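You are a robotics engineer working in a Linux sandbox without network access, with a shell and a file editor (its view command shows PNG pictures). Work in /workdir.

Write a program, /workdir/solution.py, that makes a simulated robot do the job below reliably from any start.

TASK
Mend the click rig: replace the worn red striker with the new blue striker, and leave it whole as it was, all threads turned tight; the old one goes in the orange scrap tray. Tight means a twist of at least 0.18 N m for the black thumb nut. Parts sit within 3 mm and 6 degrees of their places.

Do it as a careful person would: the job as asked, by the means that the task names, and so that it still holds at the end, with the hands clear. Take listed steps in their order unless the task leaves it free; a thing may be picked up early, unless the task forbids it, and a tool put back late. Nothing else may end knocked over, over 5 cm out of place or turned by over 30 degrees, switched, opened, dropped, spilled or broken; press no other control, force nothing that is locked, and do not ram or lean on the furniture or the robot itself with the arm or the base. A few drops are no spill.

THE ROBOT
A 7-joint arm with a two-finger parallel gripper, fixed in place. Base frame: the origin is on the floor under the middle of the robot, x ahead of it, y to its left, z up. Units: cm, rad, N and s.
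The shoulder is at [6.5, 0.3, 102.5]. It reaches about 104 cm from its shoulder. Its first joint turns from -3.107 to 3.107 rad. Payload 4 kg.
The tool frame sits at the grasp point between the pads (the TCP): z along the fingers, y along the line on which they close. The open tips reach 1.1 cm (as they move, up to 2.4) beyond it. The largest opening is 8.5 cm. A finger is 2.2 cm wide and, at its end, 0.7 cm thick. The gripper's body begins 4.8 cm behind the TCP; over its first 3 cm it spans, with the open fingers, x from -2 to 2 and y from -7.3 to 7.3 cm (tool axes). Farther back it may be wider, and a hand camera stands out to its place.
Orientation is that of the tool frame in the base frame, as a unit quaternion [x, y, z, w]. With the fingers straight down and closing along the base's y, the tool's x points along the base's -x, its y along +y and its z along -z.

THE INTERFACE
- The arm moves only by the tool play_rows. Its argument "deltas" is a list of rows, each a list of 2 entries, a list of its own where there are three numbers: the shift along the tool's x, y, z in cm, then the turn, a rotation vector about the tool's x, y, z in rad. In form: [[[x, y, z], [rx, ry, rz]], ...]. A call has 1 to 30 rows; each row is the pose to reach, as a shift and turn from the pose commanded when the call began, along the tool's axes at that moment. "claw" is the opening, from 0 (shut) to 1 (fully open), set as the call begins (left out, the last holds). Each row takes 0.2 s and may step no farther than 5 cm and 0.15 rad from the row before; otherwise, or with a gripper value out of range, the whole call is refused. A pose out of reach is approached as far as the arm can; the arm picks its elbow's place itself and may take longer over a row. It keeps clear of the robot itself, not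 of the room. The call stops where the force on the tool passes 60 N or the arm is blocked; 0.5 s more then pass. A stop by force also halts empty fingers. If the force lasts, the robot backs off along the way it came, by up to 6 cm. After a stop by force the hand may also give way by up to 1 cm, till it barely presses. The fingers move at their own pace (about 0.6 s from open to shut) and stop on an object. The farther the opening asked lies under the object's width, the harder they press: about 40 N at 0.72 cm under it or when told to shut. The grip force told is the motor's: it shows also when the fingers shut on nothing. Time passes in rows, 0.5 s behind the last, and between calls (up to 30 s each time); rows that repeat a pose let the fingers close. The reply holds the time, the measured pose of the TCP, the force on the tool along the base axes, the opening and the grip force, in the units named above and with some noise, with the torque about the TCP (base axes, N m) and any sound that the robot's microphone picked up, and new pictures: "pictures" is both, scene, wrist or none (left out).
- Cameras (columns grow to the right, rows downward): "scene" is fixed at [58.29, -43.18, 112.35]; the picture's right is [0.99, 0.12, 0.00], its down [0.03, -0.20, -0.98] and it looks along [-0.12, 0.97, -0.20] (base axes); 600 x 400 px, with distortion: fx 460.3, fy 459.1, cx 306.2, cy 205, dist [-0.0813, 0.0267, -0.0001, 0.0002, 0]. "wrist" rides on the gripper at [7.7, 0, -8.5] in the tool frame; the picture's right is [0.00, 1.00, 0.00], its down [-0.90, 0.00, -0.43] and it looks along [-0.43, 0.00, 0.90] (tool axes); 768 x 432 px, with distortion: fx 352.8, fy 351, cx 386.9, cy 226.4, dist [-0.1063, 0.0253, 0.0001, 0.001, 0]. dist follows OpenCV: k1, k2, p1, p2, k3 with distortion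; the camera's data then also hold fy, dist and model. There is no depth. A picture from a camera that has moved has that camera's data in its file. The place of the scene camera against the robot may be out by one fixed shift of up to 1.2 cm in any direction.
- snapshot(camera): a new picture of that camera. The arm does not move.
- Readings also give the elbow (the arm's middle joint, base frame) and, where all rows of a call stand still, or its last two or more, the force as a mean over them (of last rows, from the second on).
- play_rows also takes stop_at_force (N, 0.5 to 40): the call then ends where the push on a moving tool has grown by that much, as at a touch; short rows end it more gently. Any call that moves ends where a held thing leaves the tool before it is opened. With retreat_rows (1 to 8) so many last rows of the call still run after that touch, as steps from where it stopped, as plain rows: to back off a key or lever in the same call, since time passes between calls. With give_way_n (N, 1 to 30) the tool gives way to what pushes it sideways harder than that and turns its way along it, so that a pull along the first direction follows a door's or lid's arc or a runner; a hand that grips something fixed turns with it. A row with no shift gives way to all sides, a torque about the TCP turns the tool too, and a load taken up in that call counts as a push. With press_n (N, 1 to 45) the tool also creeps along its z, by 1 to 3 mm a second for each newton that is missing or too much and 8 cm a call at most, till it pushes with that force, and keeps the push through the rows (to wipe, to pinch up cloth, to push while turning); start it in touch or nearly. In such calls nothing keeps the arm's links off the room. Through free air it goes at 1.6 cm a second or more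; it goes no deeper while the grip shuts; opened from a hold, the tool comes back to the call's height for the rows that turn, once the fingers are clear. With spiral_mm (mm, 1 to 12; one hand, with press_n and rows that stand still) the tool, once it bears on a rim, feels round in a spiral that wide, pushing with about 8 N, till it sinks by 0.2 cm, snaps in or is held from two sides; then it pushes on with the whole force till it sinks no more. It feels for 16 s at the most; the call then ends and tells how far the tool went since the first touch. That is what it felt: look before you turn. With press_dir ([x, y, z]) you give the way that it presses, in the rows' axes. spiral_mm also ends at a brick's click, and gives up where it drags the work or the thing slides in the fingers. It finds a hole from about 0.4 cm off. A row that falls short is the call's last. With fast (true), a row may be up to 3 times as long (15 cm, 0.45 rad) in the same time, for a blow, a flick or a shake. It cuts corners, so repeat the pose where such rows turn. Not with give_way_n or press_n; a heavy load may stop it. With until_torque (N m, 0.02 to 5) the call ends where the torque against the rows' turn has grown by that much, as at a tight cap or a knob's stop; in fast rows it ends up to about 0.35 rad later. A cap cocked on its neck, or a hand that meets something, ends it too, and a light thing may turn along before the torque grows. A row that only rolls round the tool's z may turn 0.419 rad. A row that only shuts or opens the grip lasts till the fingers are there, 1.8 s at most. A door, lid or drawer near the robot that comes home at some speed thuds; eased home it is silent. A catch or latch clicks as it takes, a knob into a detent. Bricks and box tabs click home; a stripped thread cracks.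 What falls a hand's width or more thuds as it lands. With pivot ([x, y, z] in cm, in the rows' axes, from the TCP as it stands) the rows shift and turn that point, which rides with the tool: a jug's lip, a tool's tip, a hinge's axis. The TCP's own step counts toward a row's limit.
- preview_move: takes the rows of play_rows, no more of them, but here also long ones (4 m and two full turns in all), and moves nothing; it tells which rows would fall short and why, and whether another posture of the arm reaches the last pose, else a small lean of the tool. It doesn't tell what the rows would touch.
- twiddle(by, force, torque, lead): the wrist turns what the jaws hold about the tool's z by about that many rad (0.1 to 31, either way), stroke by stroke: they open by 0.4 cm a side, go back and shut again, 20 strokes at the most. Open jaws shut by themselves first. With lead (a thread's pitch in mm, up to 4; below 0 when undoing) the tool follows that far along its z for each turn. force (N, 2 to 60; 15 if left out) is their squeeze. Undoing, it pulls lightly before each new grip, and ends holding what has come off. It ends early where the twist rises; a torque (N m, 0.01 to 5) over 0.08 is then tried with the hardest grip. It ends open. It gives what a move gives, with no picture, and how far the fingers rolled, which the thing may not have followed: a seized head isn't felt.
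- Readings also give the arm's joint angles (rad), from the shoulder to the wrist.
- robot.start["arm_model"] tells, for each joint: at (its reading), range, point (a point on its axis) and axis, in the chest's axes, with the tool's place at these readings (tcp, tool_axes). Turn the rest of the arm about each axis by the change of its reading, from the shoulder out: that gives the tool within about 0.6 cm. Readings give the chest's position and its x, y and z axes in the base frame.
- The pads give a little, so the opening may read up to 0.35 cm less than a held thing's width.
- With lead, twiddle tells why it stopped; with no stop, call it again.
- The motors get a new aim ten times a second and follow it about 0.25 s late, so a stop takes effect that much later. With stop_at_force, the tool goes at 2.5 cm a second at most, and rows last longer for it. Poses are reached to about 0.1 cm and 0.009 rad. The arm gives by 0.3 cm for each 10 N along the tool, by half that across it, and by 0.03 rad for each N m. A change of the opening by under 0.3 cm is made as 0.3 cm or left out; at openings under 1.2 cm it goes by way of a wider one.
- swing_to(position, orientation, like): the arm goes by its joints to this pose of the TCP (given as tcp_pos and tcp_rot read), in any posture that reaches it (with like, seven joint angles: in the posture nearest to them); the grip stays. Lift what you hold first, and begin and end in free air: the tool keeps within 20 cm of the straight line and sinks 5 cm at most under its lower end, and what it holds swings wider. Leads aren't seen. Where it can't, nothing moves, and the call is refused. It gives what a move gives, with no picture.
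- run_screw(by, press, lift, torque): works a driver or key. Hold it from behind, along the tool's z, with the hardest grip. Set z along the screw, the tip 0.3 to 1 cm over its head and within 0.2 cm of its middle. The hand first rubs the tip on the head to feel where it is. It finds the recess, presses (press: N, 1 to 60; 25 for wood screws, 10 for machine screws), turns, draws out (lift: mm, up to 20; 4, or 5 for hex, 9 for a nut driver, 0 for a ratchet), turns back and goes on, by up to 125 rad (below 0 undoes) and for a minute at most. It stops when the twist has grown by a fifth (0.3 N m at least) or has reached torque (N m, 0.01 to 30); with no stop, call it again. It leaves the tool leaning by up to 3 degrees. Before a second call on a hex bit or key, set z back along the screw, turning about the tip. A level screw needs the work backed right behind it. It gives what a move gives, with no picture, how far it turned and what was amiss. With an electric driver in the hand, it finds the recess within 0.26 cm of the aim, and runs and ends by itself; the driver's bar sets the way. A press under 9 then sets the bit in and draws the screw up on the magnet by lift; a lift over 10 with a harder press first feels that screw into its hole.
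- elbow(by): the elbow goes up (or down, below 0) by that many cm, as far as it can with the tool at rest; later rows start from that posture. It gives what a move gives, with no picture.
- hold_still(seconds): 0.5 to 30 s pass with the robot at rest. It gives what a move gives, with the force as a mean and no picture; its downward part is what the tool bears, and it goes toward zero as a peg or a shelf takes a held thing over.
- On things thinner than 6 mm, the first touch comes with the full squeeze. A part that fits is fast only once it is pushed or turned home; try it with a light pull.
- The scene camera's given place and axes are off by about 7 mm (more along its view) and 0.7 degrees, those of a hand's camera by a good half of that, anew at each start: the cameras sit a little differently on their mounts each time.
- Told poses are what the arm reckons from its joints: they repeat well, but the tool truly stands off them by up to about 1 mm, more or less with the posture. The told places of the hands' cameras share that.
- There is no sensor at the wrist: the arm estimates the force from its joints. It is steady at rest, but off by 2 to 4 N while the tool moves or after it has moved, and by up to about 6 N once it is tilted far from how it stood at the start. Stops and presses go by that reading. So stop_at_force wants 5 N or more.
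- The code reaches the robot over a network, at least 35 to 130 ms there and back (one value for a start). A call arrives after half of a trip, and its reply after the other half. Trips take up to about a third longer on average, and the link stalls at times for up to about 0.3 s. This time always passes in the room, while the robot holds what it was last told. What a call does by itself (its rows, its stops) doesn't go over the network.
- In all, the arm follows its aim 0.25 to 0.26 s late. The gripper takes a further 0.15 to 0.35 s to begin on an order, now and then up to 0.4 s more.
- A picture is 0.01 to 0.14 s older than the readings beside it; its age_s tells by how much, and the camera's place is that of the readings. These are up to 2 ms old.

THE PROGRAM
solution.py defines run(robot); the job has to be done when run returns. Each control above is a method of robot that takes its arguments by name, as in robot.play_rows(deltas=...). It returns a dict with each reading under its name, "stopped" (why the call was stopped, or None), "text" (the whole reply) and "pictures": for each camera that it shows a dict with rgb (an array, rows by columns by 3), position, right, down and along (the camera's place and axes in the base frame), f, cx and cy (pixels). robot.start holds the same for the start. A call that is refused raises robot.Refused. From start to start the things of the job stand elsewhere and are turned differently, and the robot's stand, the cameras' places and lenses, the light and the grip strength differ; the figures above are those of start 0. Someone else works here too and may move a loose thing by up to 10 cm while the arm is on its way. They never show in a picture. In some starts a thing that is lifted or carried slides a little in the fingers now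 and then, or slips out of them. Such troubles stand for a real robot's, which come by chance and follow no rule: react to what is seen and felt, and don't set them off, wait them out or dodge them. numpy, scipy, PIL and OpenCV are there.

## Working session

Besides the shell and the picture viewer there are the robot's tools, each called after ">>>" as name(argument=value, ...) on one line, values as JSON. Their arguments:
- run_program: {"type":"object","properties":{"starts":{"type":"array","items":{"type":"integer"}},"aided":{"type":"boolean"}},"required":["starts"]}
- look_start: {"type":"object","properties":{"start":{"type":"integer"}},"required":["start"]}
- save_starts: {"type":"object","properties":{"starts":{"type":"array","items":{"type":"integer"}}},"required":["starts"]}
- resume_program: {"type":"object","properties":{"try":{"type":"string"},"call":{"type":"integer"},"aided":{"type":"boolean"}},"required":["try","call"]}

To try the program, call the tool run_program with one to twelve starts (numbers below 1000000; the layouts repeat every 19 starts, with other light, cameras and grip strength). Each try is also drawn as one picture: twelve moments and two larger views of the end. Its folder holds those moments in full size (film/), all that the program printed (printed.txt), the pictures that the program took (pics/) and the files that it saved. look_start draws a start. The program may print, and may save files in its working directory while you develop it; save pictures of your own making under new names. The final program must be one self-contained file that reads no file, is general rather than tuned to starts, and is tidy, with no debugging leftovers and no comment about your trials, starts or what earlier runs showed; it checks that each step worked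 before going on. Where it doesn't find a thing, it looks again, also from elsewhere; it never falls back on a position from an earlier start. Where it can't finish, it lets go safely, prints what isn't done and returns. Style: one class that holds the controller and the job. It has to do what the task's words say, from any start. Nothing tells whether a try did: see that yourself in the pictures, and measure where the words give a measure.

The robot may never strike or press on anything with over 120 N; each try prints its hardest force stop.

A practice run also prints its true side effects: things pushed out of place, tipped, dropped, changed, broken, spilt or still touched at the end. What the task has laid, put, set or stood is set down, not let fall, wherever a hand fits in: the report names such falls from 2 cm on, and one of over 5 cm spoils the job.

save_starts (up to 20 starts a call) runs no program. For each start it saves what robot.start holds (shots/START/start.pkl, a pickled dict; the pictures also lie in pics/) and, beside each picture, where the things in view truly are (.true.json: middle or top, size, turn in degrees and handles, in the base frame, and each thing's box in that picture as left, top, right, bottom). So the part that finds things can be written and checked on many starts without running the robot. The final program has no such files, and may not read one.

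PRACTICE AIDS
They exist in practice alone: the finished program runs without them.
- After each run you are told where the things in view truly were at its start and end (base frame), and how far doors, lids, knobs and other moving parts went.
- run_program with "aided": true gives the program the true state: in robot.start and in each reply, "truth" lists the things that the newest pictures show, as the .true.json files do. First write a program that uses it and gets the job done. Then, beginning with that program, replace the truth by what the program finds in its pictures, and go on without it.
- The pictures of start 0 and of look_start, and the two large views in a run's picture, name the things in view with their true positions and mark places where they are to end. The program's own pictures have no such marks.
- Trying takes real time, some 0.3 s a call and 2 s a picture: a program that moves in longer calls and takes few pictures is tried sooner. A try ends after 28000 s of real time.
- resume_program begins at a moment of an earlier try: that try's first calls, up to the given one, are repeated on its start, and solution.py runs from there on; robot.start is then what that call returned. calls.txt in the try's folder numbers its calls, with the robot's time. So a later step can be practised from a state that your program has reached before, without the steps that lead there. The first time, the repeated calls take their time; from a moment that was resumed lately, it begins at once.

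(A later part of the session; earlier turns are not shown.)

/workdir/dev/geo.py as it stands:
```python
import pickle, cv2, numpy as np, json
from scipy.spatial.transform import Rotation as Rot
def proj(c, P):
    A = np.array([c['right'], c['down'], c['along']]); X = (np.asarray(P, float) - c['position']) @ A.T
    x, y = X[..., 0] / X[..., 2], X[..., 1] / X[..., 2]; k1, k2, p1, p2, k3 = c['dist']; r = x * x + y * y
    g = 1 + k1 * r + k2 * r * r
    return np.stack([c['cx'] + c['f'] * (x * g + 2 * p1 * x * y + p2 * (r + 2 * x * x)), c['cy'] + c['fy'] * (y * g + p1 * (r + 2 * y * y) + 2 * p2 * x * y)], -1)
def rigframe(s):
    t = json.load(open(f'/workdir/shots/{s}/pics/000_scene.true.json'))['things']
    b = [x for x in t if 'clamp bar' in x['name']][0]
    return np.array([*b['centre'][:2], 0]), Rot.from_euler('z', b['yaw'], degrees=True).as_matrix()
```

```bash
cd /workdir; sed -n 1,420p src/b_job.py
```

```text
# ---------------------------------------------------------------- parts and room

def new_part(name, shape, colour, home, width, opening, low, draw, squeeze=0.0, offset=0.0):
    """A loose part, its frame in the middle of its foot.

    home: its place in the rig. width, opening, squeeze: the jaws on it, around it and as asked.
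    low: the finger tips' height over its foot. draw: how deep it sits in or on its seat.
    offset: how far from its middle a long part is held, so that the camera sees one of its holes.
    """
    points = np.concatenate([solid for solid, _ in shape])
    return SimpleNamespace(name=name, shape=shape, colour=colour, home=home, pose=home, width=width, opening=opening,
                           low=low, draw=draw, squeeze=squeeze, offset=offset, long=offset > 0, foot=0.0,
                           bounds=(points.min(0), points.max(0)))


def hold_on(part, yaw, tilt):
    """The tool's frame in a part's frame, for jaws that close across its axis."""
    pad = 0.7
    height = part.low + pad * np.cos(tilt) + 1.1 * abs(np.sin(tilt))
    return (spin(yaw) @ frame((part.offset, 0, height)) @ DOWN @ pitch(tilt)
            @ frame((0, 0, pad - finger_reach(part.width))))


def hand_balls(opening):
    """Fingers, links, palm, camera and wrist as balls (x, y, z, radius) in the tool's frame."""
    tip, half = finger_reach(opening), opening / 2
    balls = [(x, side * (half + 0.35 + 0.15 * back), tip - 0.35 - back, 0.35)
             for x in (-0.75, 0, 0.75) for side in (-1, 1) for back in (0, 0.7, 1.4, 2.1, 2.8)]
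    balls += [(x, side * (half + y), z, 1.2) for x in (-0.7, 0.7) for side in (-1, 1)
              for y, z in ((1.3, -2.6), (1.8, -4.5), (2.6, -6.5))]
    balls += [(0, 0, -7, 2.3), (-4.3, 0, -8.7, 2.0), (8, 0, -9.2, 2.0), (5.5, 0, -10.5, 1.2)]
    return np.array(balls + [(0, 0, -z, 4.3 if z < 18 else 5.5) for z in (11.5, 15, 20, 25, 31)])


def gap(points, pose, bounds):
    """Distances of points from a box, below zero inside it."""
    local = carry(inv(pose), points)
    out = np.maximum(bounds[0] - local, local - bounds[1])
    return np.linalg.norm(np.maximum(out, 0), axis=1) + np.minimum(out.max(1), 0)


# Boxes in the rig's frame that the hand keeps out of: table, room behind the rig, plate, mouse, guide, posts, studs.
FIXTURES = [np.array(corners, float) for corners in (
    [(-90, -90, -9), (90, 90, 0)], [(-90, 17, 0), (90, 90, 27)], [(-90, -3, 0), (-50, 90, 27)],
    [(-12, -5.5, -1), (12, 13.5, 1)],
    [(-3.5, -3, 0), (3.5, 10, 5)], [(-10.2, -1.3, 0), (10.2, 1.3, 6.3)],
    *([(x - r, -r, 0), (x + r, r, top)] for x in (-STUD_X, STUD_X) for r, top in ((0.8, BLOCK_Z), (0.4, RIG_TOP))))]
STAND = np.array([(-1.2, -1.2, -SPARE_Z), (1.2, 1.2, 2.2)])

ARM_SPAN, WRIST_BACK, FULL_OPENING = 72.0, 31.0, 8.5
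THREAD_PITCH, NUT_TORQUE, NUT_ENTERED = 1.25, 0.4, 0.8
ON_TABLE, ON_SEAT = (1.0, 1.0, 0, 0, 0, 0.15), (0.03, 0.03, 0.4, 0, 0, 0)


class RigMender:
    """Moves the arm and does the job. InterruptedError ends one attempt at a step; RuntimeError ends the job."""

    def __init__(self, robot):
        self.robot = robot
        self.arm = robot.start['arm_model']
        self.chest = np.eye(4)
        self.chest[:3, :3] = np.array(robot.start['chest axes'], float).T
        self.chest[:3, 3] = robot.start['chest position']
        self.shoulder = carry(self.chest, self.arm['point'][1])
        self.mount = np.eye(4)
        self.rig = self.tray = self.stand = self.held = self.grip = None
        self.parts = []
        self.read(robot.start)
        self.aim = self.tool

    # ------------------------------------------------------------ the arm

    def read(self, reply):
        self.tool = frame(reply['tcp_pos'], Rotation.from_quat(reply['tcp_rot']).as_rotvec())
        self.width = reply['width']
        self.stopped = reply.get('stopped') or ''

    def check_hold(self):
        """Notice when the held part has gone."""
        part = self.held
        if part and ('left the tool' in self.stopped or self.width < part.width - 0.65):
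            self.held = None
            raise InterruptedError(f'the {part.name} slipped out of the fingers')

    def forward(self, joints):
        T = np.eye(4)
        T[:3, :3], T[:3, 3] = np.array(self.arm['tool_axes']).T, self.arm['tcp']
        for k in reversed(range(7)):
            turn = frame(self.arm['point'][k], np.array(self.arm['axis'][k]) * (joints[k] - self.arm['at'][k]))
            T = turn @ frame(-np.array(self.arm['point'][k])) @ T
        return self.chest @ T

    def wrist_from_shoulder(self, goal):
        return carry(goal, (0, 0, -WRIST_BACK)) - self.shoulder

    def posture(self, goal):
        """Joint angles for a tool pose, elbow up and away from all limits, or None."""
        wrist = self.wrist_from_shoulder(goal)
        if np.linalg.norm(wrist) > ARM_SPAN + 0.5:
            return None
        bearing = np.arctan2(wrist[1], wrist[0])

        def misfit(joints):
            T = self.forward(joints)
            return np.r_[T[:3, 3] - goal[:3, 3], 30 * rotvec(T @ inv(goal)), 3 * joints[2]]

        solved = least_squares(misfit, (bearing, 0.6, 0, 1.3, 0, 1.2, wrap(heading(goal) - bearing)), method='lm')
        low, high = np.array(self.arm['range']).T
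        fits = solved.cost < 0.01 and np.all((solved.x > low + 0.08) & (solved.x < high - 0.08)) and solved.x[5] > 0.3
        return solved.x if fits else None

    def within_reach(self, goal):
        """The pose, drawn level towards the shoulder as far as the arm needs."""
        wrist = self.wrist_from_shoulder(goal)
        room = np.sqrt(max(ARM_SPAN ** 2 - wrist[2] ** 2, 0)) / np.hypot(*wrist[:2])
        return moved(goal, np.r_[wrist[:2] * min(room - 1, 0), 0])

    def line(self, goal, step=3.0, rest=1, **options):
        """Go straight to a pose; tell whether the tool got there unhindered."""
        while True:
            way = inv(self.aim) @ goal
            shift, turn = way[:3, 3], rotvec(way)
            count = int(np.ceil(max(np.linalg.norm(shift) / step, np.linalg.norm(turn) / 0.12, 1)))
            shares = [k / count for k in range(1, min(count, 30 - rest) + 1)]
            shares += [1.0] * rest if shares[-1] == 1 else []
            rows = [[(shift * share).tolist(), (turn * share).tolist()] for share in shares]
            self.read(self.robot.play_rows(deltas=rows, **options))
            share = shares[-1]
            if "row's line" in self.stopped:
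                share = (inv(self.aim) @ self.tool)[:3, 3] @ shift / max(shift @ shift, 1e-9)
            self.aim = self.aim @ frame(shift * share, turn * share)
            if apart(self.aim, self.tool) > 0.6 or 'press_n' in options or 'measured one' in self.stopped:
                self.aim = self.tool
            if self.held:
                self.held.pose = self.tool @ self.grip
            self.check_hold()
            if self.stopped or share == 1:
                return not self.stopped

    def must_go(self, goal, **options):
        if not self.line(goal, **options):
            raise InterruptedError('the arm met something on its way')

    def swing(self, goal):
        joints = self.posture(goal)
        if joints is None:
            raise InterruptedError('a pose is out of reach')
        try:
            self.read(self.robot.swing_to(position=goal[:3, 3].tolist(), like=joints.tolist(),
                                          orientation=Rotation.from_matrix(goal[:3, :3]).as_quat().tolist()))
        except self.robot.Refused as refusal:
            raise InterruptedError(f'the arm refused a swing ({refusal})')
        self.aim = self.tool if self.stopped else goal
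        if self.held:
            self.held.pose = self.tool @ self.grip
        self.check_hold()
        if self.stopped:
            raise InterruptedError('the arm met something on its way')

    def over(self, goal):
        """The pose above this one at which hand and load pass over the rig."""
        hang = 3.5 if not self.held else max(3.5, np.linalg.norm(self.grip[:3, 3]))
        return self.within_reach(raised(goal, max(self.rig[2, 3] + RIG_TOP + hang + 3 - goal[2, 3], 0)))

    def rise(self):
        goal = self.over(self.aim)
        if goal[2, 3] > self.aim[2, 3] + 0.3:
            self.must_go(goal, rest=0)

    def travel(self, goal):
        """Up, across and down to a pose."""
        self.rise()
        self.swing(self.over(goal))
        self.must_go(goal, step=2.0)

    def jaws(self, width):
        self.line(self.aim, rest=0, claw=width / FULL_OPENING)

    def feel(self, goal, force=6):
        """Creep towards a pose until something is touched; give the distance left."""
        self.line(goal, step=0.2, rest=0, stop_at_force=force)
        return apart(self.tool, goal) if self.stopped else 0.0

    def twiddle(self, angle, **options):
        reply = self.robot.twiddle(by=angle, lead=np.copysign(THREAD_PITCH, angle), force=30, **options)
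        self.read(reply)
        self.aim = self.tool
        return reply

    # ------------------------------------------------------------ room for the hand

    def obstacles(self, skip=()):
        boxes = [(self.rig, bounds) for bounds in FIXTURES]
        boxes += [(thing.pose, thing.bounds) for thing in self.parts + [self.tray]
                  if thing and thing.pose is not None and not any(thing is other for other in skip)]
        return boxes + ([] if self.stand is None else [(self.stand, STAND)])

    def choose(self, options, opening, skip, lift):
        """Of (cost, tool pose) options, the pose that leaves the hand most room and that the arm can rise from."""
        balls, boxes, ranked = hand_balls(opening), self.obstacles(skip), []
        for cost, goal in options:
            points = carry(goal, balls[:, :3])
            room = np.array([(gap(points, pose, bounds) - balls[:, 3]).min() for pose, bounds in boxes])
            if room.min() > -0.15:
                ranked.append((cost + (np.maximum(1 - room, 0) ** 2).sum(), len(ranked), goal))
        for _, _, goal in sorted(ranked):
            if all(self.posture(pose) is not None for pose in (goal, raised(goal, lift), self.over(goal))):
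                return goal
        return None

    def twist(self, goal):
        """How far the tool is turned from pointing its camera along the rig, as a cost."""
        return 0.15 * abs(wrap(heading(goal) - heading(self.rig)))

    def spins(self, part):
        return (0, np.pi) if part.long else np.arange(24) * np.pi / 12

    def plan_grip(self, part):
        """The tool's pose on a part: upright if possible, else leaning."""
        level = heading(self.rig) - heading(part.pose) if not part.long else 0
        goals = [(tilt, part.pose @ hold_on(part, level + yaw, tilt))
                 for yaw in self.spins(part) for tilt in (0, 0.25, 0.4) if tilt == 0 or not part.long]
        goal = self.choose([(6 * tilt + self.twist(goal), goal) for tilt, goal in goals], part.opening, [part], 5)
        if goal is None:
            raise InterruptedError(f'there is no room to take the {part.name}')
        return goal

    def plan_place(self, part, pose):
        """The part's pose at a place, turned about its axis so that the hand has room."""
        goals = [pose @ spin(yaw) @ inv(self.grip) for yaw in self.spins(part)[:1 if part.long else None]]
        goal = self.choose([(self.twist(goal), goal) for goal in goals], part.opening, [part], part.draw + 1)
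        return None if goal is None else goal @ self.grip

    # ------------------------------------------------------------ seeing

    def look(self):
        view = make_view(self.robot.snapshot(camera='wrist')['pictures']['wrist'])
        view.eye = view.told @ self.mount
        view.hand = [carry(self.tool, solid) for solid in finger_solids(self.width)]
        return view

    def lookout(self, x, y, yaw=0.0, height=24.0):
        """A pose for looking down on the table, in the rig's frame."""
        return self.within_reach(self.rig @ frame((x, y, height), (0, 0, yaw)) @ DOWN)

    def blockers(self, part, pose):
        """Solids that may stand between the camera and a part at this pose."""
        top = carry(pose, (0, 0, part.bounds[1][2]))[2] - self.rig[2, 3]
        studs = [carry(self.rig, drum(0.4 if top > BLOCK_Z else 0.8, (top, RIG_TOP), x)) for x in (-STUD_X, STUD_X)]
        others = [other for other in self.parts if other is not part and other.pose is not None]
        solids = [carry(other.pose, solid) for other in others for solid, colour in other.shape if colour != 'hole']
        return (studs if top < RIG_TOP - 0.5 else []) + [
            solid for solid in solids if solid[:, 2].max() > self.rig[2, 3] + top - 0.3]

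    def match(self, view, part, guess, freedom, reaches=(12, 6, 3, 2.5)):
        """The part's pose near a guess, if the picture bears it out."""
        found = fit([view], guess, part.shape, freedom, self.blockers(part, guess), reaches=reaches)
        return found.pose if found.match > 0.6 and found.count >= (40 if part.long else 10) else None

    def ground(self, place):
        """The height of what lies under a place: the rig's plate or the table."""
        x, y, _ = carry(inv(self.rig), place)
        return self.rig[2, 3] + (1.0 if abs(x) < 12 and -5.5 < y < 13.5 else 0.0)

    def guesses(self, view, part):
        """Rough upright poses for a part, from the patches of its colour or from its two holes."""
        level, turn = self.rig[2, 3] + part.foot, heading(self.rig if part.pose is None else part.pose)
        height, size = part.bounds[1][2], part.bounds[1] - part.bounds[0]
        if part.colour == 'white':
            found = [span(np.array(pair)) for pair in combinations(dark_spots(view, level + height), 2)]
            found = [entry for entry in found if abs(entry[2] - 2 * STUD_X) < 0.7]
        else:
            middle = np.mean([solid[:, 2].mean() for solid, colour in part.shape if colour == part.colour])
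            found = [span(on_level(view, patch, level + middle)) for patch in colour_patches(view, part.colour)]
            found = [entry for entry in found if 0.6 * size[0] < entry[2] < 1.5 * np.linalg.norm(size)]
        for place, yaw, _ in found:
            yaw = turn + wrap(yaw - turn, np.pi) if size[0] > 1.2 * size[1] else turn
            if np.hypot(*(place - self.rig[:3, 3])[:2]) < 60:
                yield frame((place[0], place[1], self.ground(place) + part.foot), (0, 0, yaw))

    def sight(self, view, part):
        """A part's pose in this picture: on its seat, where it was last, or wherever else it stands."""
        if part.pose is not None and part.home is not None and self.near_seat(part):
            for guess in (raised(part.home, max(part.pose[2, 3] - part.home[2, 3], 0)), part.home):
                pose = self.match(view, part, guess, ON_SEAT)
                if pose is not None:
                    return part.home if apart(pose, part.home) < 0.2 else pose
        guesses = list(self.guesses(view, part))
        if part.pose is not None:
            last = part.pose[:3, 3]
            guesses.sort(key=lambda guess: apart(guess, part.pose))
            guesses.insert(0, frame((last[0], last[1], self.ground(last) + part.foot), (0, 0, heading(part.pose))))
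        for guess in guesses[:8]:
            pose = self.match(view, part, guess, ON_TABLE[:5] + (0.15 if part.bounds[1][0] > 2 else 0,))
            if pose is not None and not any(other is not part and other.pose is not None and other.colour == part.colour
                                            and apart(other.pose, pose) < 1.2 for other in self.parts):
                return pose
        return None

    def near_seat(self, part):
        x, y, z = (inv(part.home) @ part.pose)[:3, 3]
        return np.hypot(x, y) < 1.0 and z > -1

    def find(self, part):
        """Look for a part from above where it was last, then from all round the rig."""
        places = [(x, y) for y in (-10, 6) for x in (-22, 0, 24)]
        if part.pose is not None:
            x, y, _ = (inv(self.rig) @ part.pose)[:3, 3]
            places = [(x + 2, y), (x + 9, y - 5)] + sorted(places, key=lambda p: np.hypot(p[0] - x, p[1] - y))
        for k, (x, y) in enumerate(places):
            self.travel(self.lookout(x, y, height=24 if k == 0 else 29))
            if k == 1 and not self.held:
                self.jaws(FULL_OPENING)
            pose = self.sight(self.look(), part)
            if pose is not None:
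                part.pose = pose
                return
        raise RuntimeError(f'the {part.name} is nowhere to be seen')

    def find_rig(self):
        """The rig's rough pose from the scene camera, or else from the hand's camera as the arm looks around."""
        found = spot_rig(make_view(self.robot.start['pictures']['scene']))
        for bearing in (0, 0.8, -0.8, 1.6, -1.6):
            if found:
                break
            self.swing(moved(spin(bearing) @ frame((45, 0, 10)) @ DOWN, self.shoulder))
            found = spot_rig(make_view(self.robot.snapshot(camera='scene')['pictures']['scene'])) or spot_rig(self.look())
        if not found:
            raise RuntimeError('the rig is nowhere to be seen')
        self.rig = found.pose

    def survey(self):
        """Fix the rig's pose and the camera's seat on the hand, from three sides and by a touch on the bar."""
        self.find_rig()
        self.swing(self.lookout(2, -12, height=36))
        views = []
        for x, y, yaw, height in ((2, 0, 0, 29), (0, 1, np.pi / 2, 25), (-3, 0, np.pi, 25), (3, 0, 0, 23)):
            self.travel(self.lookout(x, y, yaw, height))
            views.append(self.look())
            found = fit(views[-1:], self.rig, RIG, (3, 3, 3, 0, 0, 0.1), reaches=(64, 32, 16, 8, 4))
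            found = found if found.match > 0.62 else spot_rig(views[-1])
            if not found:
                views.pop()
                continue
            self.rig = found.pose
        if len(views) < 3:
            raise RuntimeError('the rig cannot be made out from close by')
        mount_freedom = (1, 1, 1, 0.02, 0.02, 0.02)
        found = fit(views, self.rig, RIG, (1, 1, 1, 0, 0, 0.05), (), mount_freedom, (32, 16, 8, 4))
        self.rig = found.pose
        self.jaws(0)
        touch = self.rig @ frame((0, 0, BAR_TOP + finger_reach(0))) @ DOWN
        self.must_go(raised(touch, 3))
        self.feel(raised(touch, -3))
        for _ in range(3):
            first = self.tool[2, 3]
            self.must_go(raised(self.aim, 0.8))
            if self.feel(raised(touch, -3), 5) and abs(self.tool[2, 3] - first) < 0.06:
                break
        else:
            raise RuntimeError('the clamp bar cannot be felt')
        sunk = (self.tool[2, 3] + first) / 2 - touch[2, 3]
        self.rig = raised(self.rig, sunk)
        self.mount = inv(views[0].told) @ raised(views[0].told @ found.mount, sunk)
        for view in views:
            view.eye = view.told @ self.mount
        found = fit(views, self.rig, RIG, (1, 1, 0, 0, 0, 0.05), (), mount_freedom, (6, 3, 2.5))
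        if found.match < 0.62:
            raise RuntimeError('the pictures of the rig do not agree')
        self.rig, self.mount = found.pose, self.mount @ found.mount
        for view in views:
            view.eye = view.told @ self.mount
        return views

    def see_grip(self):
        """Measure how the held part lies in the fingers: it can slide along them and pitch between them."""
        part = self.held
        middle = frame((0, 0, finger_reach(part.width) - 0.7))
        found = fit([self.look()], self.tool @ middle, placed(inv(middle) @ self.grip, part.shape),
                    (0.2, 0.02, 0.2, 0.002, 0.03, 0.003), reaches=(16, 8, 4, 2.5))
        return inv(self.tool) @ found.pose @ inv(middle) @ self.grip if found.match > 0.5 else None

    # ------------------------------------------------------------ handling

    def reach_for(self, part):
        """Bring the open jaws around a part, after a last look from close by."""
        self.jaws(part.opening)
        for _ in range(4):
            goal = self.plan_grip(part)
            hover = raised(goal, max(part.bounds[1][2] - part.low + 2, 4.5 if part.long else 3.5))
            self.travel(hover) if apart(hover, self.aim) > 1.5 else self.must_go(hover)
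            pose = self.sight(self.look(), part)
            if pose is None:
                raise InterruptedError(f'the {part.name} is no longer where it was seen')
            shift, part.pose = pose @ inv(part.pose), pose
            if apart(shift @ goal, goal) < 0.6 and abs(heading(shift)) < 0.08:
                goal = shift @ goal
                self.must_go(raised(goal, hover[2, 3] - goal[2, 3] - 0.8), step=0.4, rest=0)
                self.must_go(goal, step=0.4, rest=2, stop_at_force=10)
                return
        raise InterruptedError(f'the {part.name} does not keep still')

    def pick(self, part):
        """Take a part that has just been found, a nut off its thread, and draw it clear."""
        self.reach_for(part)
        grip = inv(self.tool) @ part.pose
        if part.shape is NUT and self.near_seat(part):
            for _ in range(6):
                self.twiddle(-31)
                part.pose = self.tool @ grip
                if self.stopped:
                    break
        else:
            self.jaws(part.squeeze)
        if abs(self.width - part.width) > 0.35:
            raise InterruptedError(f'the fingers missed the {part.name}')
        # The pads centre the part and square it up; only its slide and pitch between them are free.
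        turned = np.pi if part.long and grip[0, 0] < 0 else 0
```

```bash
cd /workdir; sed -n 421,1000p src/b_job.py; cat src/c_dev.py; cat dev/build.sh; cat dev/L.py
```

```text
        self.grip = frame((grip[0, 3], 0, grip[2, 3])) @ pitch(np.arctan2(-grip[0, 2], -grip[2, 2])) @ DOWN @ spin(turned)
        self.held = part
        part.seen = self.see_grip()
        seated = part.pose[2, 3] > self.ground(part.pose[:3, 3]) + 0.4
        self.must_go(raised(self.aim, part.draw + 1 if seated else 1), step=0.3, rest=0, stop_at_force=20)
        self.rise()

    def update_grip(self):
        """Follow a slide of the held part since it was taken."""
        part, seen = self.held, self.see_grip()
        if seen is not None and part.seen is not None:
            slide = seen @ inv(part.seen)
            if apart(seen, part.seen) > 0.08 or np.linalg.norm(rotvec(slide)) > 0.012:
                self.grip, part.seen = slide @ self.grip, seen
                part.pose = self.tool @ self.grip

    def release(self):
        part, self.held = self.held, None
        self.jaws(part.opening)
        self.must_go(raised(self.aim, max(part.bounds[1][2] - part.low + 2, 4)), step=0.8)

    def spots(self, part):
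        """Places on the table in front of the rig, clear of all that is known, the handiest first."""
        low, high = part.bounds
        plan = box(np.linspace(low[0], high[0], 9), (low[1], high[1]), [0.5])
        boxes = self.obstacles([part])[1:]
        for x, y in sorted(product(range(-24, 25, 3), (-11.5, -15, -18.5)),
                           key=lambda p: np.hypot(p[0] - part.spot[0], p[1] - part.spot[1])):
            pose = self.rig @ frame((x, y, 0))
            if min(gap(carry(pose, plan), *entry).min() for entry in boxes) > 3.5:
                yield pose

    def park(self, part):
        """Set the held part down on a bare piece of the table."""
        low, high = part.bounds
        patch = box(np.arange(low[0] - 1.5, high[0] + 1.5, 0.3), np.arange(low[1] - 2, high[1] + 2, 0.3), [0])
        for spot, _ in zip(self.spots(part), range(10)):
            pose = self.plan_place(part, spot)
            if pose is None:
                continue
            aside = self.rig[:3, 1] * (7 if part.long else 0)
            self.travel(self.over(moved(pose @ inv(self.grip), aside)))
            if not is_bare(self.look(), carry(spot, patch), [carry(part.pose, solid) for solid, _ in part.shape]):
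                continue
            self.travel(raised(pose, 2.5) @ inv(self.grip))
            self.update_grip()
            self.must_go(raised(pose, 1.2) @ inv(self.grip), step=0.4, rest=0, stop_at_force=10)
            if self.feel(raised(pose, -1) @ inv(self.grip)):
                part.pose = pose
                return self.release()
        raise RuntimeError(f'there is no free place for the {part.name}')

    def seat(self, part, place, depth):
        """Lower the held part into or onto its seat, feeling for the way in where it meets a rim."""
        pose = self.plan_place(part, place)
        if pose is None:
            raise InterruptedError(f'there is no room to seat the {part.name}')
        self.travel(raised(pose, depth + 2.5) @ inv(self.grip))
        for spiral in (3, 4, 5):
            self.update_grip()
            self.must_go(raised(pose, depth + 0.6) @ inv(self.grip), step=0.4, rest=2)
            self.feel(raised(pose, -0.5) @ inv(self.grip))
            for _ in range(2):
                if part.pose[2, 3] > pose[2, 3] + 0.25:
                    self.line(self.aim, rest=2, press_n=10, spiral_mm=spiral, press_dir=(-self.aim[2, :3]).tolist())
                if part.pose[2, 3] > pose[2, 3] + 0.25:
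                    self.feel(raised(self.aim, pose[2, 3] - part.pose[2, 3] - 0.5), 10)
            self.update_grip()
            if abs(part.pose[2, 3] - pose[2, 3]) < 0.25:
                return
            self.must_go(raised(self.aim, pose[2, 3] + depth + 2 - part.pose[2, 3]), step=0.4)
        raise InterruptedError(f'the {part.name} would not go on its seat')

    def confirm(self, part):
        """Make sure by a look that a part sits in its place."""
        pose = self.match(self.look(), part, part.home, ON_SEAT)
        if pose is None or apart(pose, part.home) > 0.22:
            raise InterruptedError(f'the {part.name} does not sit right')
        part.pose = part.home

    def attempt(self, step, *arguments):
        """Do a step, starting it anew after a slip, a miss or a part that has been moved."""
        for _ in range(6):
            try:
                return step(*arguments)
            except InterruptedError as trouble:
                print(f'trying again: {trouble}')
                self.regroup()
        raise RuntimeError('the same step went wrong again and again')

    def regroup(self):
        """Get the hand empty and clear."""
        if self.held:
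            try:
                self.line(raised(self.aim, 3), step=0.5)
                self.park(self.held)
            except InterruptedError:
                pass
        if not self.held:
            self.jaws(max(self.width, 3.4))
            self.line(raised(self.aim, 2), step=0.5)

    # ------------------------------------------------------------ the job

    def take_off(self, part):
        self.find(part)
        self.pick(part)
        self.park(part)

    def put_on(self, part):
        self.find(part)
        if part.pose is not part.home:
            self.pick(part)
            self.seat(part, part.home, part.draw)
            self.release()
            self.confirm(part)

    def screw_on(self, nut):
        self.find(nut)
        self.pick(nut)
        self.seat(nut, raised(nut.home, NUT_ENTERED), nut.draw - NUT_ENTERED)
        self.held = None
        for _ in range(6):
            reply = self.twiddle(31, torque=NUT_TORQUE)
            if 'twist' in self.stopped and reply['fingers rolled'] < 0.3:
                break
        else:
            raise InterruptedError(f'the {nut.name} does not tighten')
        self.must_go(raised(self.aim, 3.5), step=0.8)
        self.confirm(nut)

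    def plan_scrap(self, striker):
        options = []
        for yaw, lean in product(np.arange(24) * np.pi / 12, (0.9, 1.05)):
            pose = self.tray.pose @ spin(yaw) @ frame((3, 0, TRAY_FLOOR + 0.25)) @ pitch(-lean)
            options.append((np.sin(yaw) ** 2 - 2 * lean, pose @ inv(self.grip)))
        goal = self.choose(options, striker.opening, [striker, self.tray], 4)
        if goal is None:
            raise InterruptedError('there is no room to reach into the tray')
        return goal

    def scrap(self, striker):
        """Lay the striker in the tray: its tip goes on the floor while it leans far over."""
        self.find(striker)
        self.pick(striker)
        for _ in range(4):
            self.find(self.tray)
            self.update_grip()
            goal = self.plan_scrap(striker)
            self.travel(raised(goal, 4))
            pose = self.match(self.look(), self.tray, self.tray.pose, ON_TABLE)
            if pose is not None and apart(pose, self.tray.pose) < 0.8:
                self.must_go(raised(goal, 1.5), step=0.4, rest=0, stop_at_force=10)
                self.feel(raised(goal, -0.3), 5)
                return self.release()
        raise InterruptedError('the tray does not keep still')

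    def mend(self):
        at = lambda x, z: self.rig @ frame((x, 0, z))
        self.todo = ['find the rig']
        views = self.survey()
        nuts = [new_part('thumb nut', NUT, 'black', at(x, NUT_Z), 2.8, 4.4, 0.35, 1.6) for x in (-STUD_X, STUD_X)]
        bar = new_part('clamp bar', BAR, 'yellow', at(0, BAR_Z), 2.4, 4.0, 0.13, 2.2, offset=2.0)
        block = new_part('coil block', BLOCK, 'white', at(0, BLOCK_Z), 3.2, 5.0, 0.7, 4.8, offset=2.0)
        self.tray = new_part('scrap tray', TRAY, 'orange', None, 0, 0, 0, 0)
        new = new_part('new striker', striker_shape('blue'), 'blue', None, 1.6, 3.4, 3.6, 2.2)
        self.parts = nuts + [bar, block]
        for part, spot in zip(self.parts, ((18, -11.5), (21, -18.5), (0, -18.5), (0, -11.5))):
            part.spot = spot
        new.foot = SPARE_Z
        for thing in (self.tray, new):
            thing.pose = next((pose for pose in (self.sight(view, thing) for view in views) if pose is not None), None)
            self.find(thing)
        self.stand = new.pose
        self.parts.append(new)
        for part in nuts + [bar, block]:
            self.attempt(self.take_off, part)
        self.travel(self.lookout(2, -10))
        view = self.look()
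        red = likeness(view.rgb, 'red')
        side = max((-STRIKER_X, STRIKER_X), key=lambda x: red[covered(
            view, [carry(at(x, STRIKER_Z), drum(0.6, (2.4, 5)))], 0)].mean())
        old = new_part('worn striker', striker_shape('red'), 'red', at(side, STRIKER_Z), 1.6, 3.4, 3.6, 2.2)
        buffer, other = (new_part('buffer', BUFFER, 'orange', at(x, BUFFER_Z), 1.55, 3.4, 0.25, 0.9, squeeze=1.25)
                         for x in (side, -side))
        self.parts += [old, buffer, other,
                       new_part('good striker', new.shape, 'blue', at(-side, STRIKER_Z), 1.6, 3.4, 3.6, 2.2)]
        buffer.spot, new.home = (-18, -15), old.home
        self.attempt(self.take_off, buffer)
        self.attempt(self.scrap, old)
        for part in (new, buffer, block, bar):
            self.attempt(self.put_on, part)
        for nut in nuts:
            self.attempt(self.screw_on, nut)
        self.travel(self.lookout(-12, -4, height=28))
        self.look()


def run(robot):
    mender = RigMender(robot)
    try:
        mender.mend()
    except (RuntimeError, InterruptedError) as trouble:
        print(f'not finished: {trouble}')


import pickle, time, traceback
np.set_printoptions(precision=2, suppress=True, linewidth=200)
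TRACE = open('trace.txt', 'w')
def T(*a): print(*a, file=TRACE, flush=True)
class Spy:
    def __init__(s, robot):
        s._r = robot; s.start = robot.start; s.Refused = robot.Refused; s.log = [('start', {}, robot.start)]; s.m = None; s.truth = robot.start.get('truth', [])
    def __getattr__(s, name):
        def call(**kw):
            r = getattr(s._r, name)(**kw); s.log.append((name, kw, r)); n = len(s.log) - 1; m = s.m
            if name == 'snapshot':
                s.truth = r.get('truth', []); T(f'[{n}] snap {kw["camera"]}'); return r
            if m.rig is not None:
                tool = inv(m.rig) @ frame(r['tcp_pos'], Rotation.from_quat(r['tcp_rot']).as_rotvec())
                opts = ' '.join(f'{k}={v:.2f}' for k, v in kw.items() if isinstance(v, (int, float)))
                more = [l for l in r['text'].split('\n') if l.split(':')[0] not in ('time', 'tcp_pos', 'tcp_rot', 'force', 'mean force', 'torque', 'width', 'finger_force', 'elbow', 'chest position', 'chest axes', 'joint angles', 'strokes', "joints allow a turn about the tool's z of")]
                more = ' | '.join(more).replace(": the force on the tool changed by as much as was asked; the commanded pose now lies on the row's line, as far along as the tool got", ' TOUCH')
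                T(f"[{n}] {name[:5]} t={r['time']} {tool[:3, 3]} y{np.degrees(heading(tool)):.1f} w={r['width']} Fz={r['force'][2]} {opts} {more[:260]}")
            return r
        return call
def truth_near(spy, pose, part):
    mid = carry(pose, (0, 0, {'black': 0.78}.get(part.colour, part.bounds[1][2] / 2)))
    c = [(np.linalg.norm(np.array(t['centre']) - mid), k) for k, t in enumerate(spy.truth) if 'centre' in t and part.name.split()[-1] in t['name']]
    if not c: return ''
    t = spy.truth[min(c)[1]]
    return f"err {spy.m.rig[:3, :3].T @ (mid - t['centre'])} tilt {t.get('tilt')}"
_fit = fit
def fit(views, *a, **k):
    f = _fit(views, *a, **k); T(f'      fit m{f.match:.2f} n{f.count}'); return f
def instrument(spy, m):
    def wrap_(name, after=None):
        f = getattr(m, name)
        def g(*a):
            if after is None: T(f'--- {name} {getattr(a[0], "name", "") if a else ""}')
            try: r = f(*a)
            except InterruptedError as e:
                if after is None: T(f'!!! {name}: {e}')
                raise
            if after: after(r, *a)
            return r
        setattr(m, name, g)
    for n in ('find', 'pick', 'park', 'seat', 'confirm', 'regroup', 'release'): wrap_(n)
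    loc = lambda P: f'{(inv(m.rig) @ P)[:3, 3]} y{np.degrees(heading(inv(m.rig) @ P)):.1f}'
    wrap_('match', lambda r, v, p, *a: T(f'    match {p.name}', None if r is None else loc(r) + ' ' + truth_near(spy, r, p)))
    def sg(r):
        d = lambda G: f'{G[:3, 3]} p{np.degrees(np.arctan2(-G[0, 2], -G[2, 2])):.1f}'
        T('    grip', d(m.grip), truth_near(spy, m.tool @ m.grip, m.held), 'seen', None if r is None else d(r))
    wrap_('see_grip', sg)
    def sv(r):
        T('RIG', np.round(m.rig[:3, 3], 3).tolist(), np.degrees(heading(m.rig)).round(3), 'mount', m.mount[:3, 3], rotvec(m.mount) * 1000)
        spy.cal = (m.rig, m.mount)
    wrap_('survey', sv)
_Mender, _run = RigMender, run
def run(robot):
    global RigMender
    spy = Spy(robot); spy.cal = None
    def make(r):
        spy.m = _Mender(r); instrument(spy, spy.m); return spy.m
    RigMender = make
    try: _run(spy)
    except Exception:
        T(traceback.format_exc()); raise
    finally:
        pickle.dump((spy.log, spy.cal), open('log.pkl', 'wb'))
#!/bin/bash
cd /workdir
if [ "$1" = final ]; then cat src/a_vision.py src/b_job.py > solution.py; else cat src/a_vision.py src/b_job.py src/c_dev.py $2 > solution.py; fi
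python3 -m py_compile solution.py && wc -l solution.py
import sys,pickle,time,json; sys.path[:0]=['/workdir/dev']
exec(open('/workdir/src/a_vision.py').read()+open('/workdir/src/b_job.py').read())
from geo import rigframe
from mont import mont
np.set_printoptions(precision=2, suppress=True, linewidth=170)
def rig(s):
    o,Q=rigframe(s%19); T=np.eye(4); T[:3,:3]=Q; T[:3,3]=o+[0,0,75]; return T
class Log:
    def __init__(s,run):
        s.L,s.cal=pickle.load(open(f'/workdir/runs/{run}/log.pkl','rb')); s.start=int(run.split('start')[1]); s.true=rig(s.start)
        s.rig,s.mount=s.cal if s.cal else (s.true,np.eye(4)); s.snaps=[i for i,x in enumerate(s.L) if x[0]=='snapshot']
    def state(s,i):
        while s.L[i][0]=='snapshot': i-=1
        r=s.L[i][2]; return frame(r['tcp_pos'],Rotation.from_quat(r['tcp_rot']).as_rotvec()),r['width']
    def view(s,i,mount=None):
        v=make_view(s.L[i][2]['pictures']['wrist']); v.eye=v.told@(s.mount if mount is None else mount); v.tool,v.width=s.state(i)
        v.hand=[carry(v.tool,x) for x in finger_solids(v.width)]; v.truth=s.L[i][2].get('truth',[]); return v
    def im(s,i,crop=None,k=1,cam=None):
        p=s.L[i][2]['pictures']; a=p[cam or next(iter(p))]['rgb'][:,:,::-1].copy()
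        if crop: a=a[crop[1]:crop[3],crop[0]:crop[2]]
        a=cv2.resize(a,None,fx=k,fy=k,interpolation=cv2.INTER_CUBIC); cv2.putText(a,f'{s.start}:{i}',(3,16),0,0.6,(0,0,255),2); return a
def draw(v,items,k=2,crop=None,label=None):
    im=cv2.resize(np.clip(v.rgb[:,:,::-1],0,255).astype(np.uint8),None,fx=k,fy=k,interpolation=cv2.INTER_CUBIC)
    for pose,shape in items:
        for p,n,c in outlines(v,pose,shape):
            for u in project(v,carry(pose,p)): cv2.circle(im,(int((u[0]+.5)*k),int((u[1]+.5)*k)),1,(255,0,255),-1)
    if crop: im=im[crop[1]*k:crop[3]*k,crop[0]*k:crop[2]*k].copy()
    if label is not None: cv2.putText(im,str(label),(3,16),0,0.6,(0,0,255),2)
    return im
```

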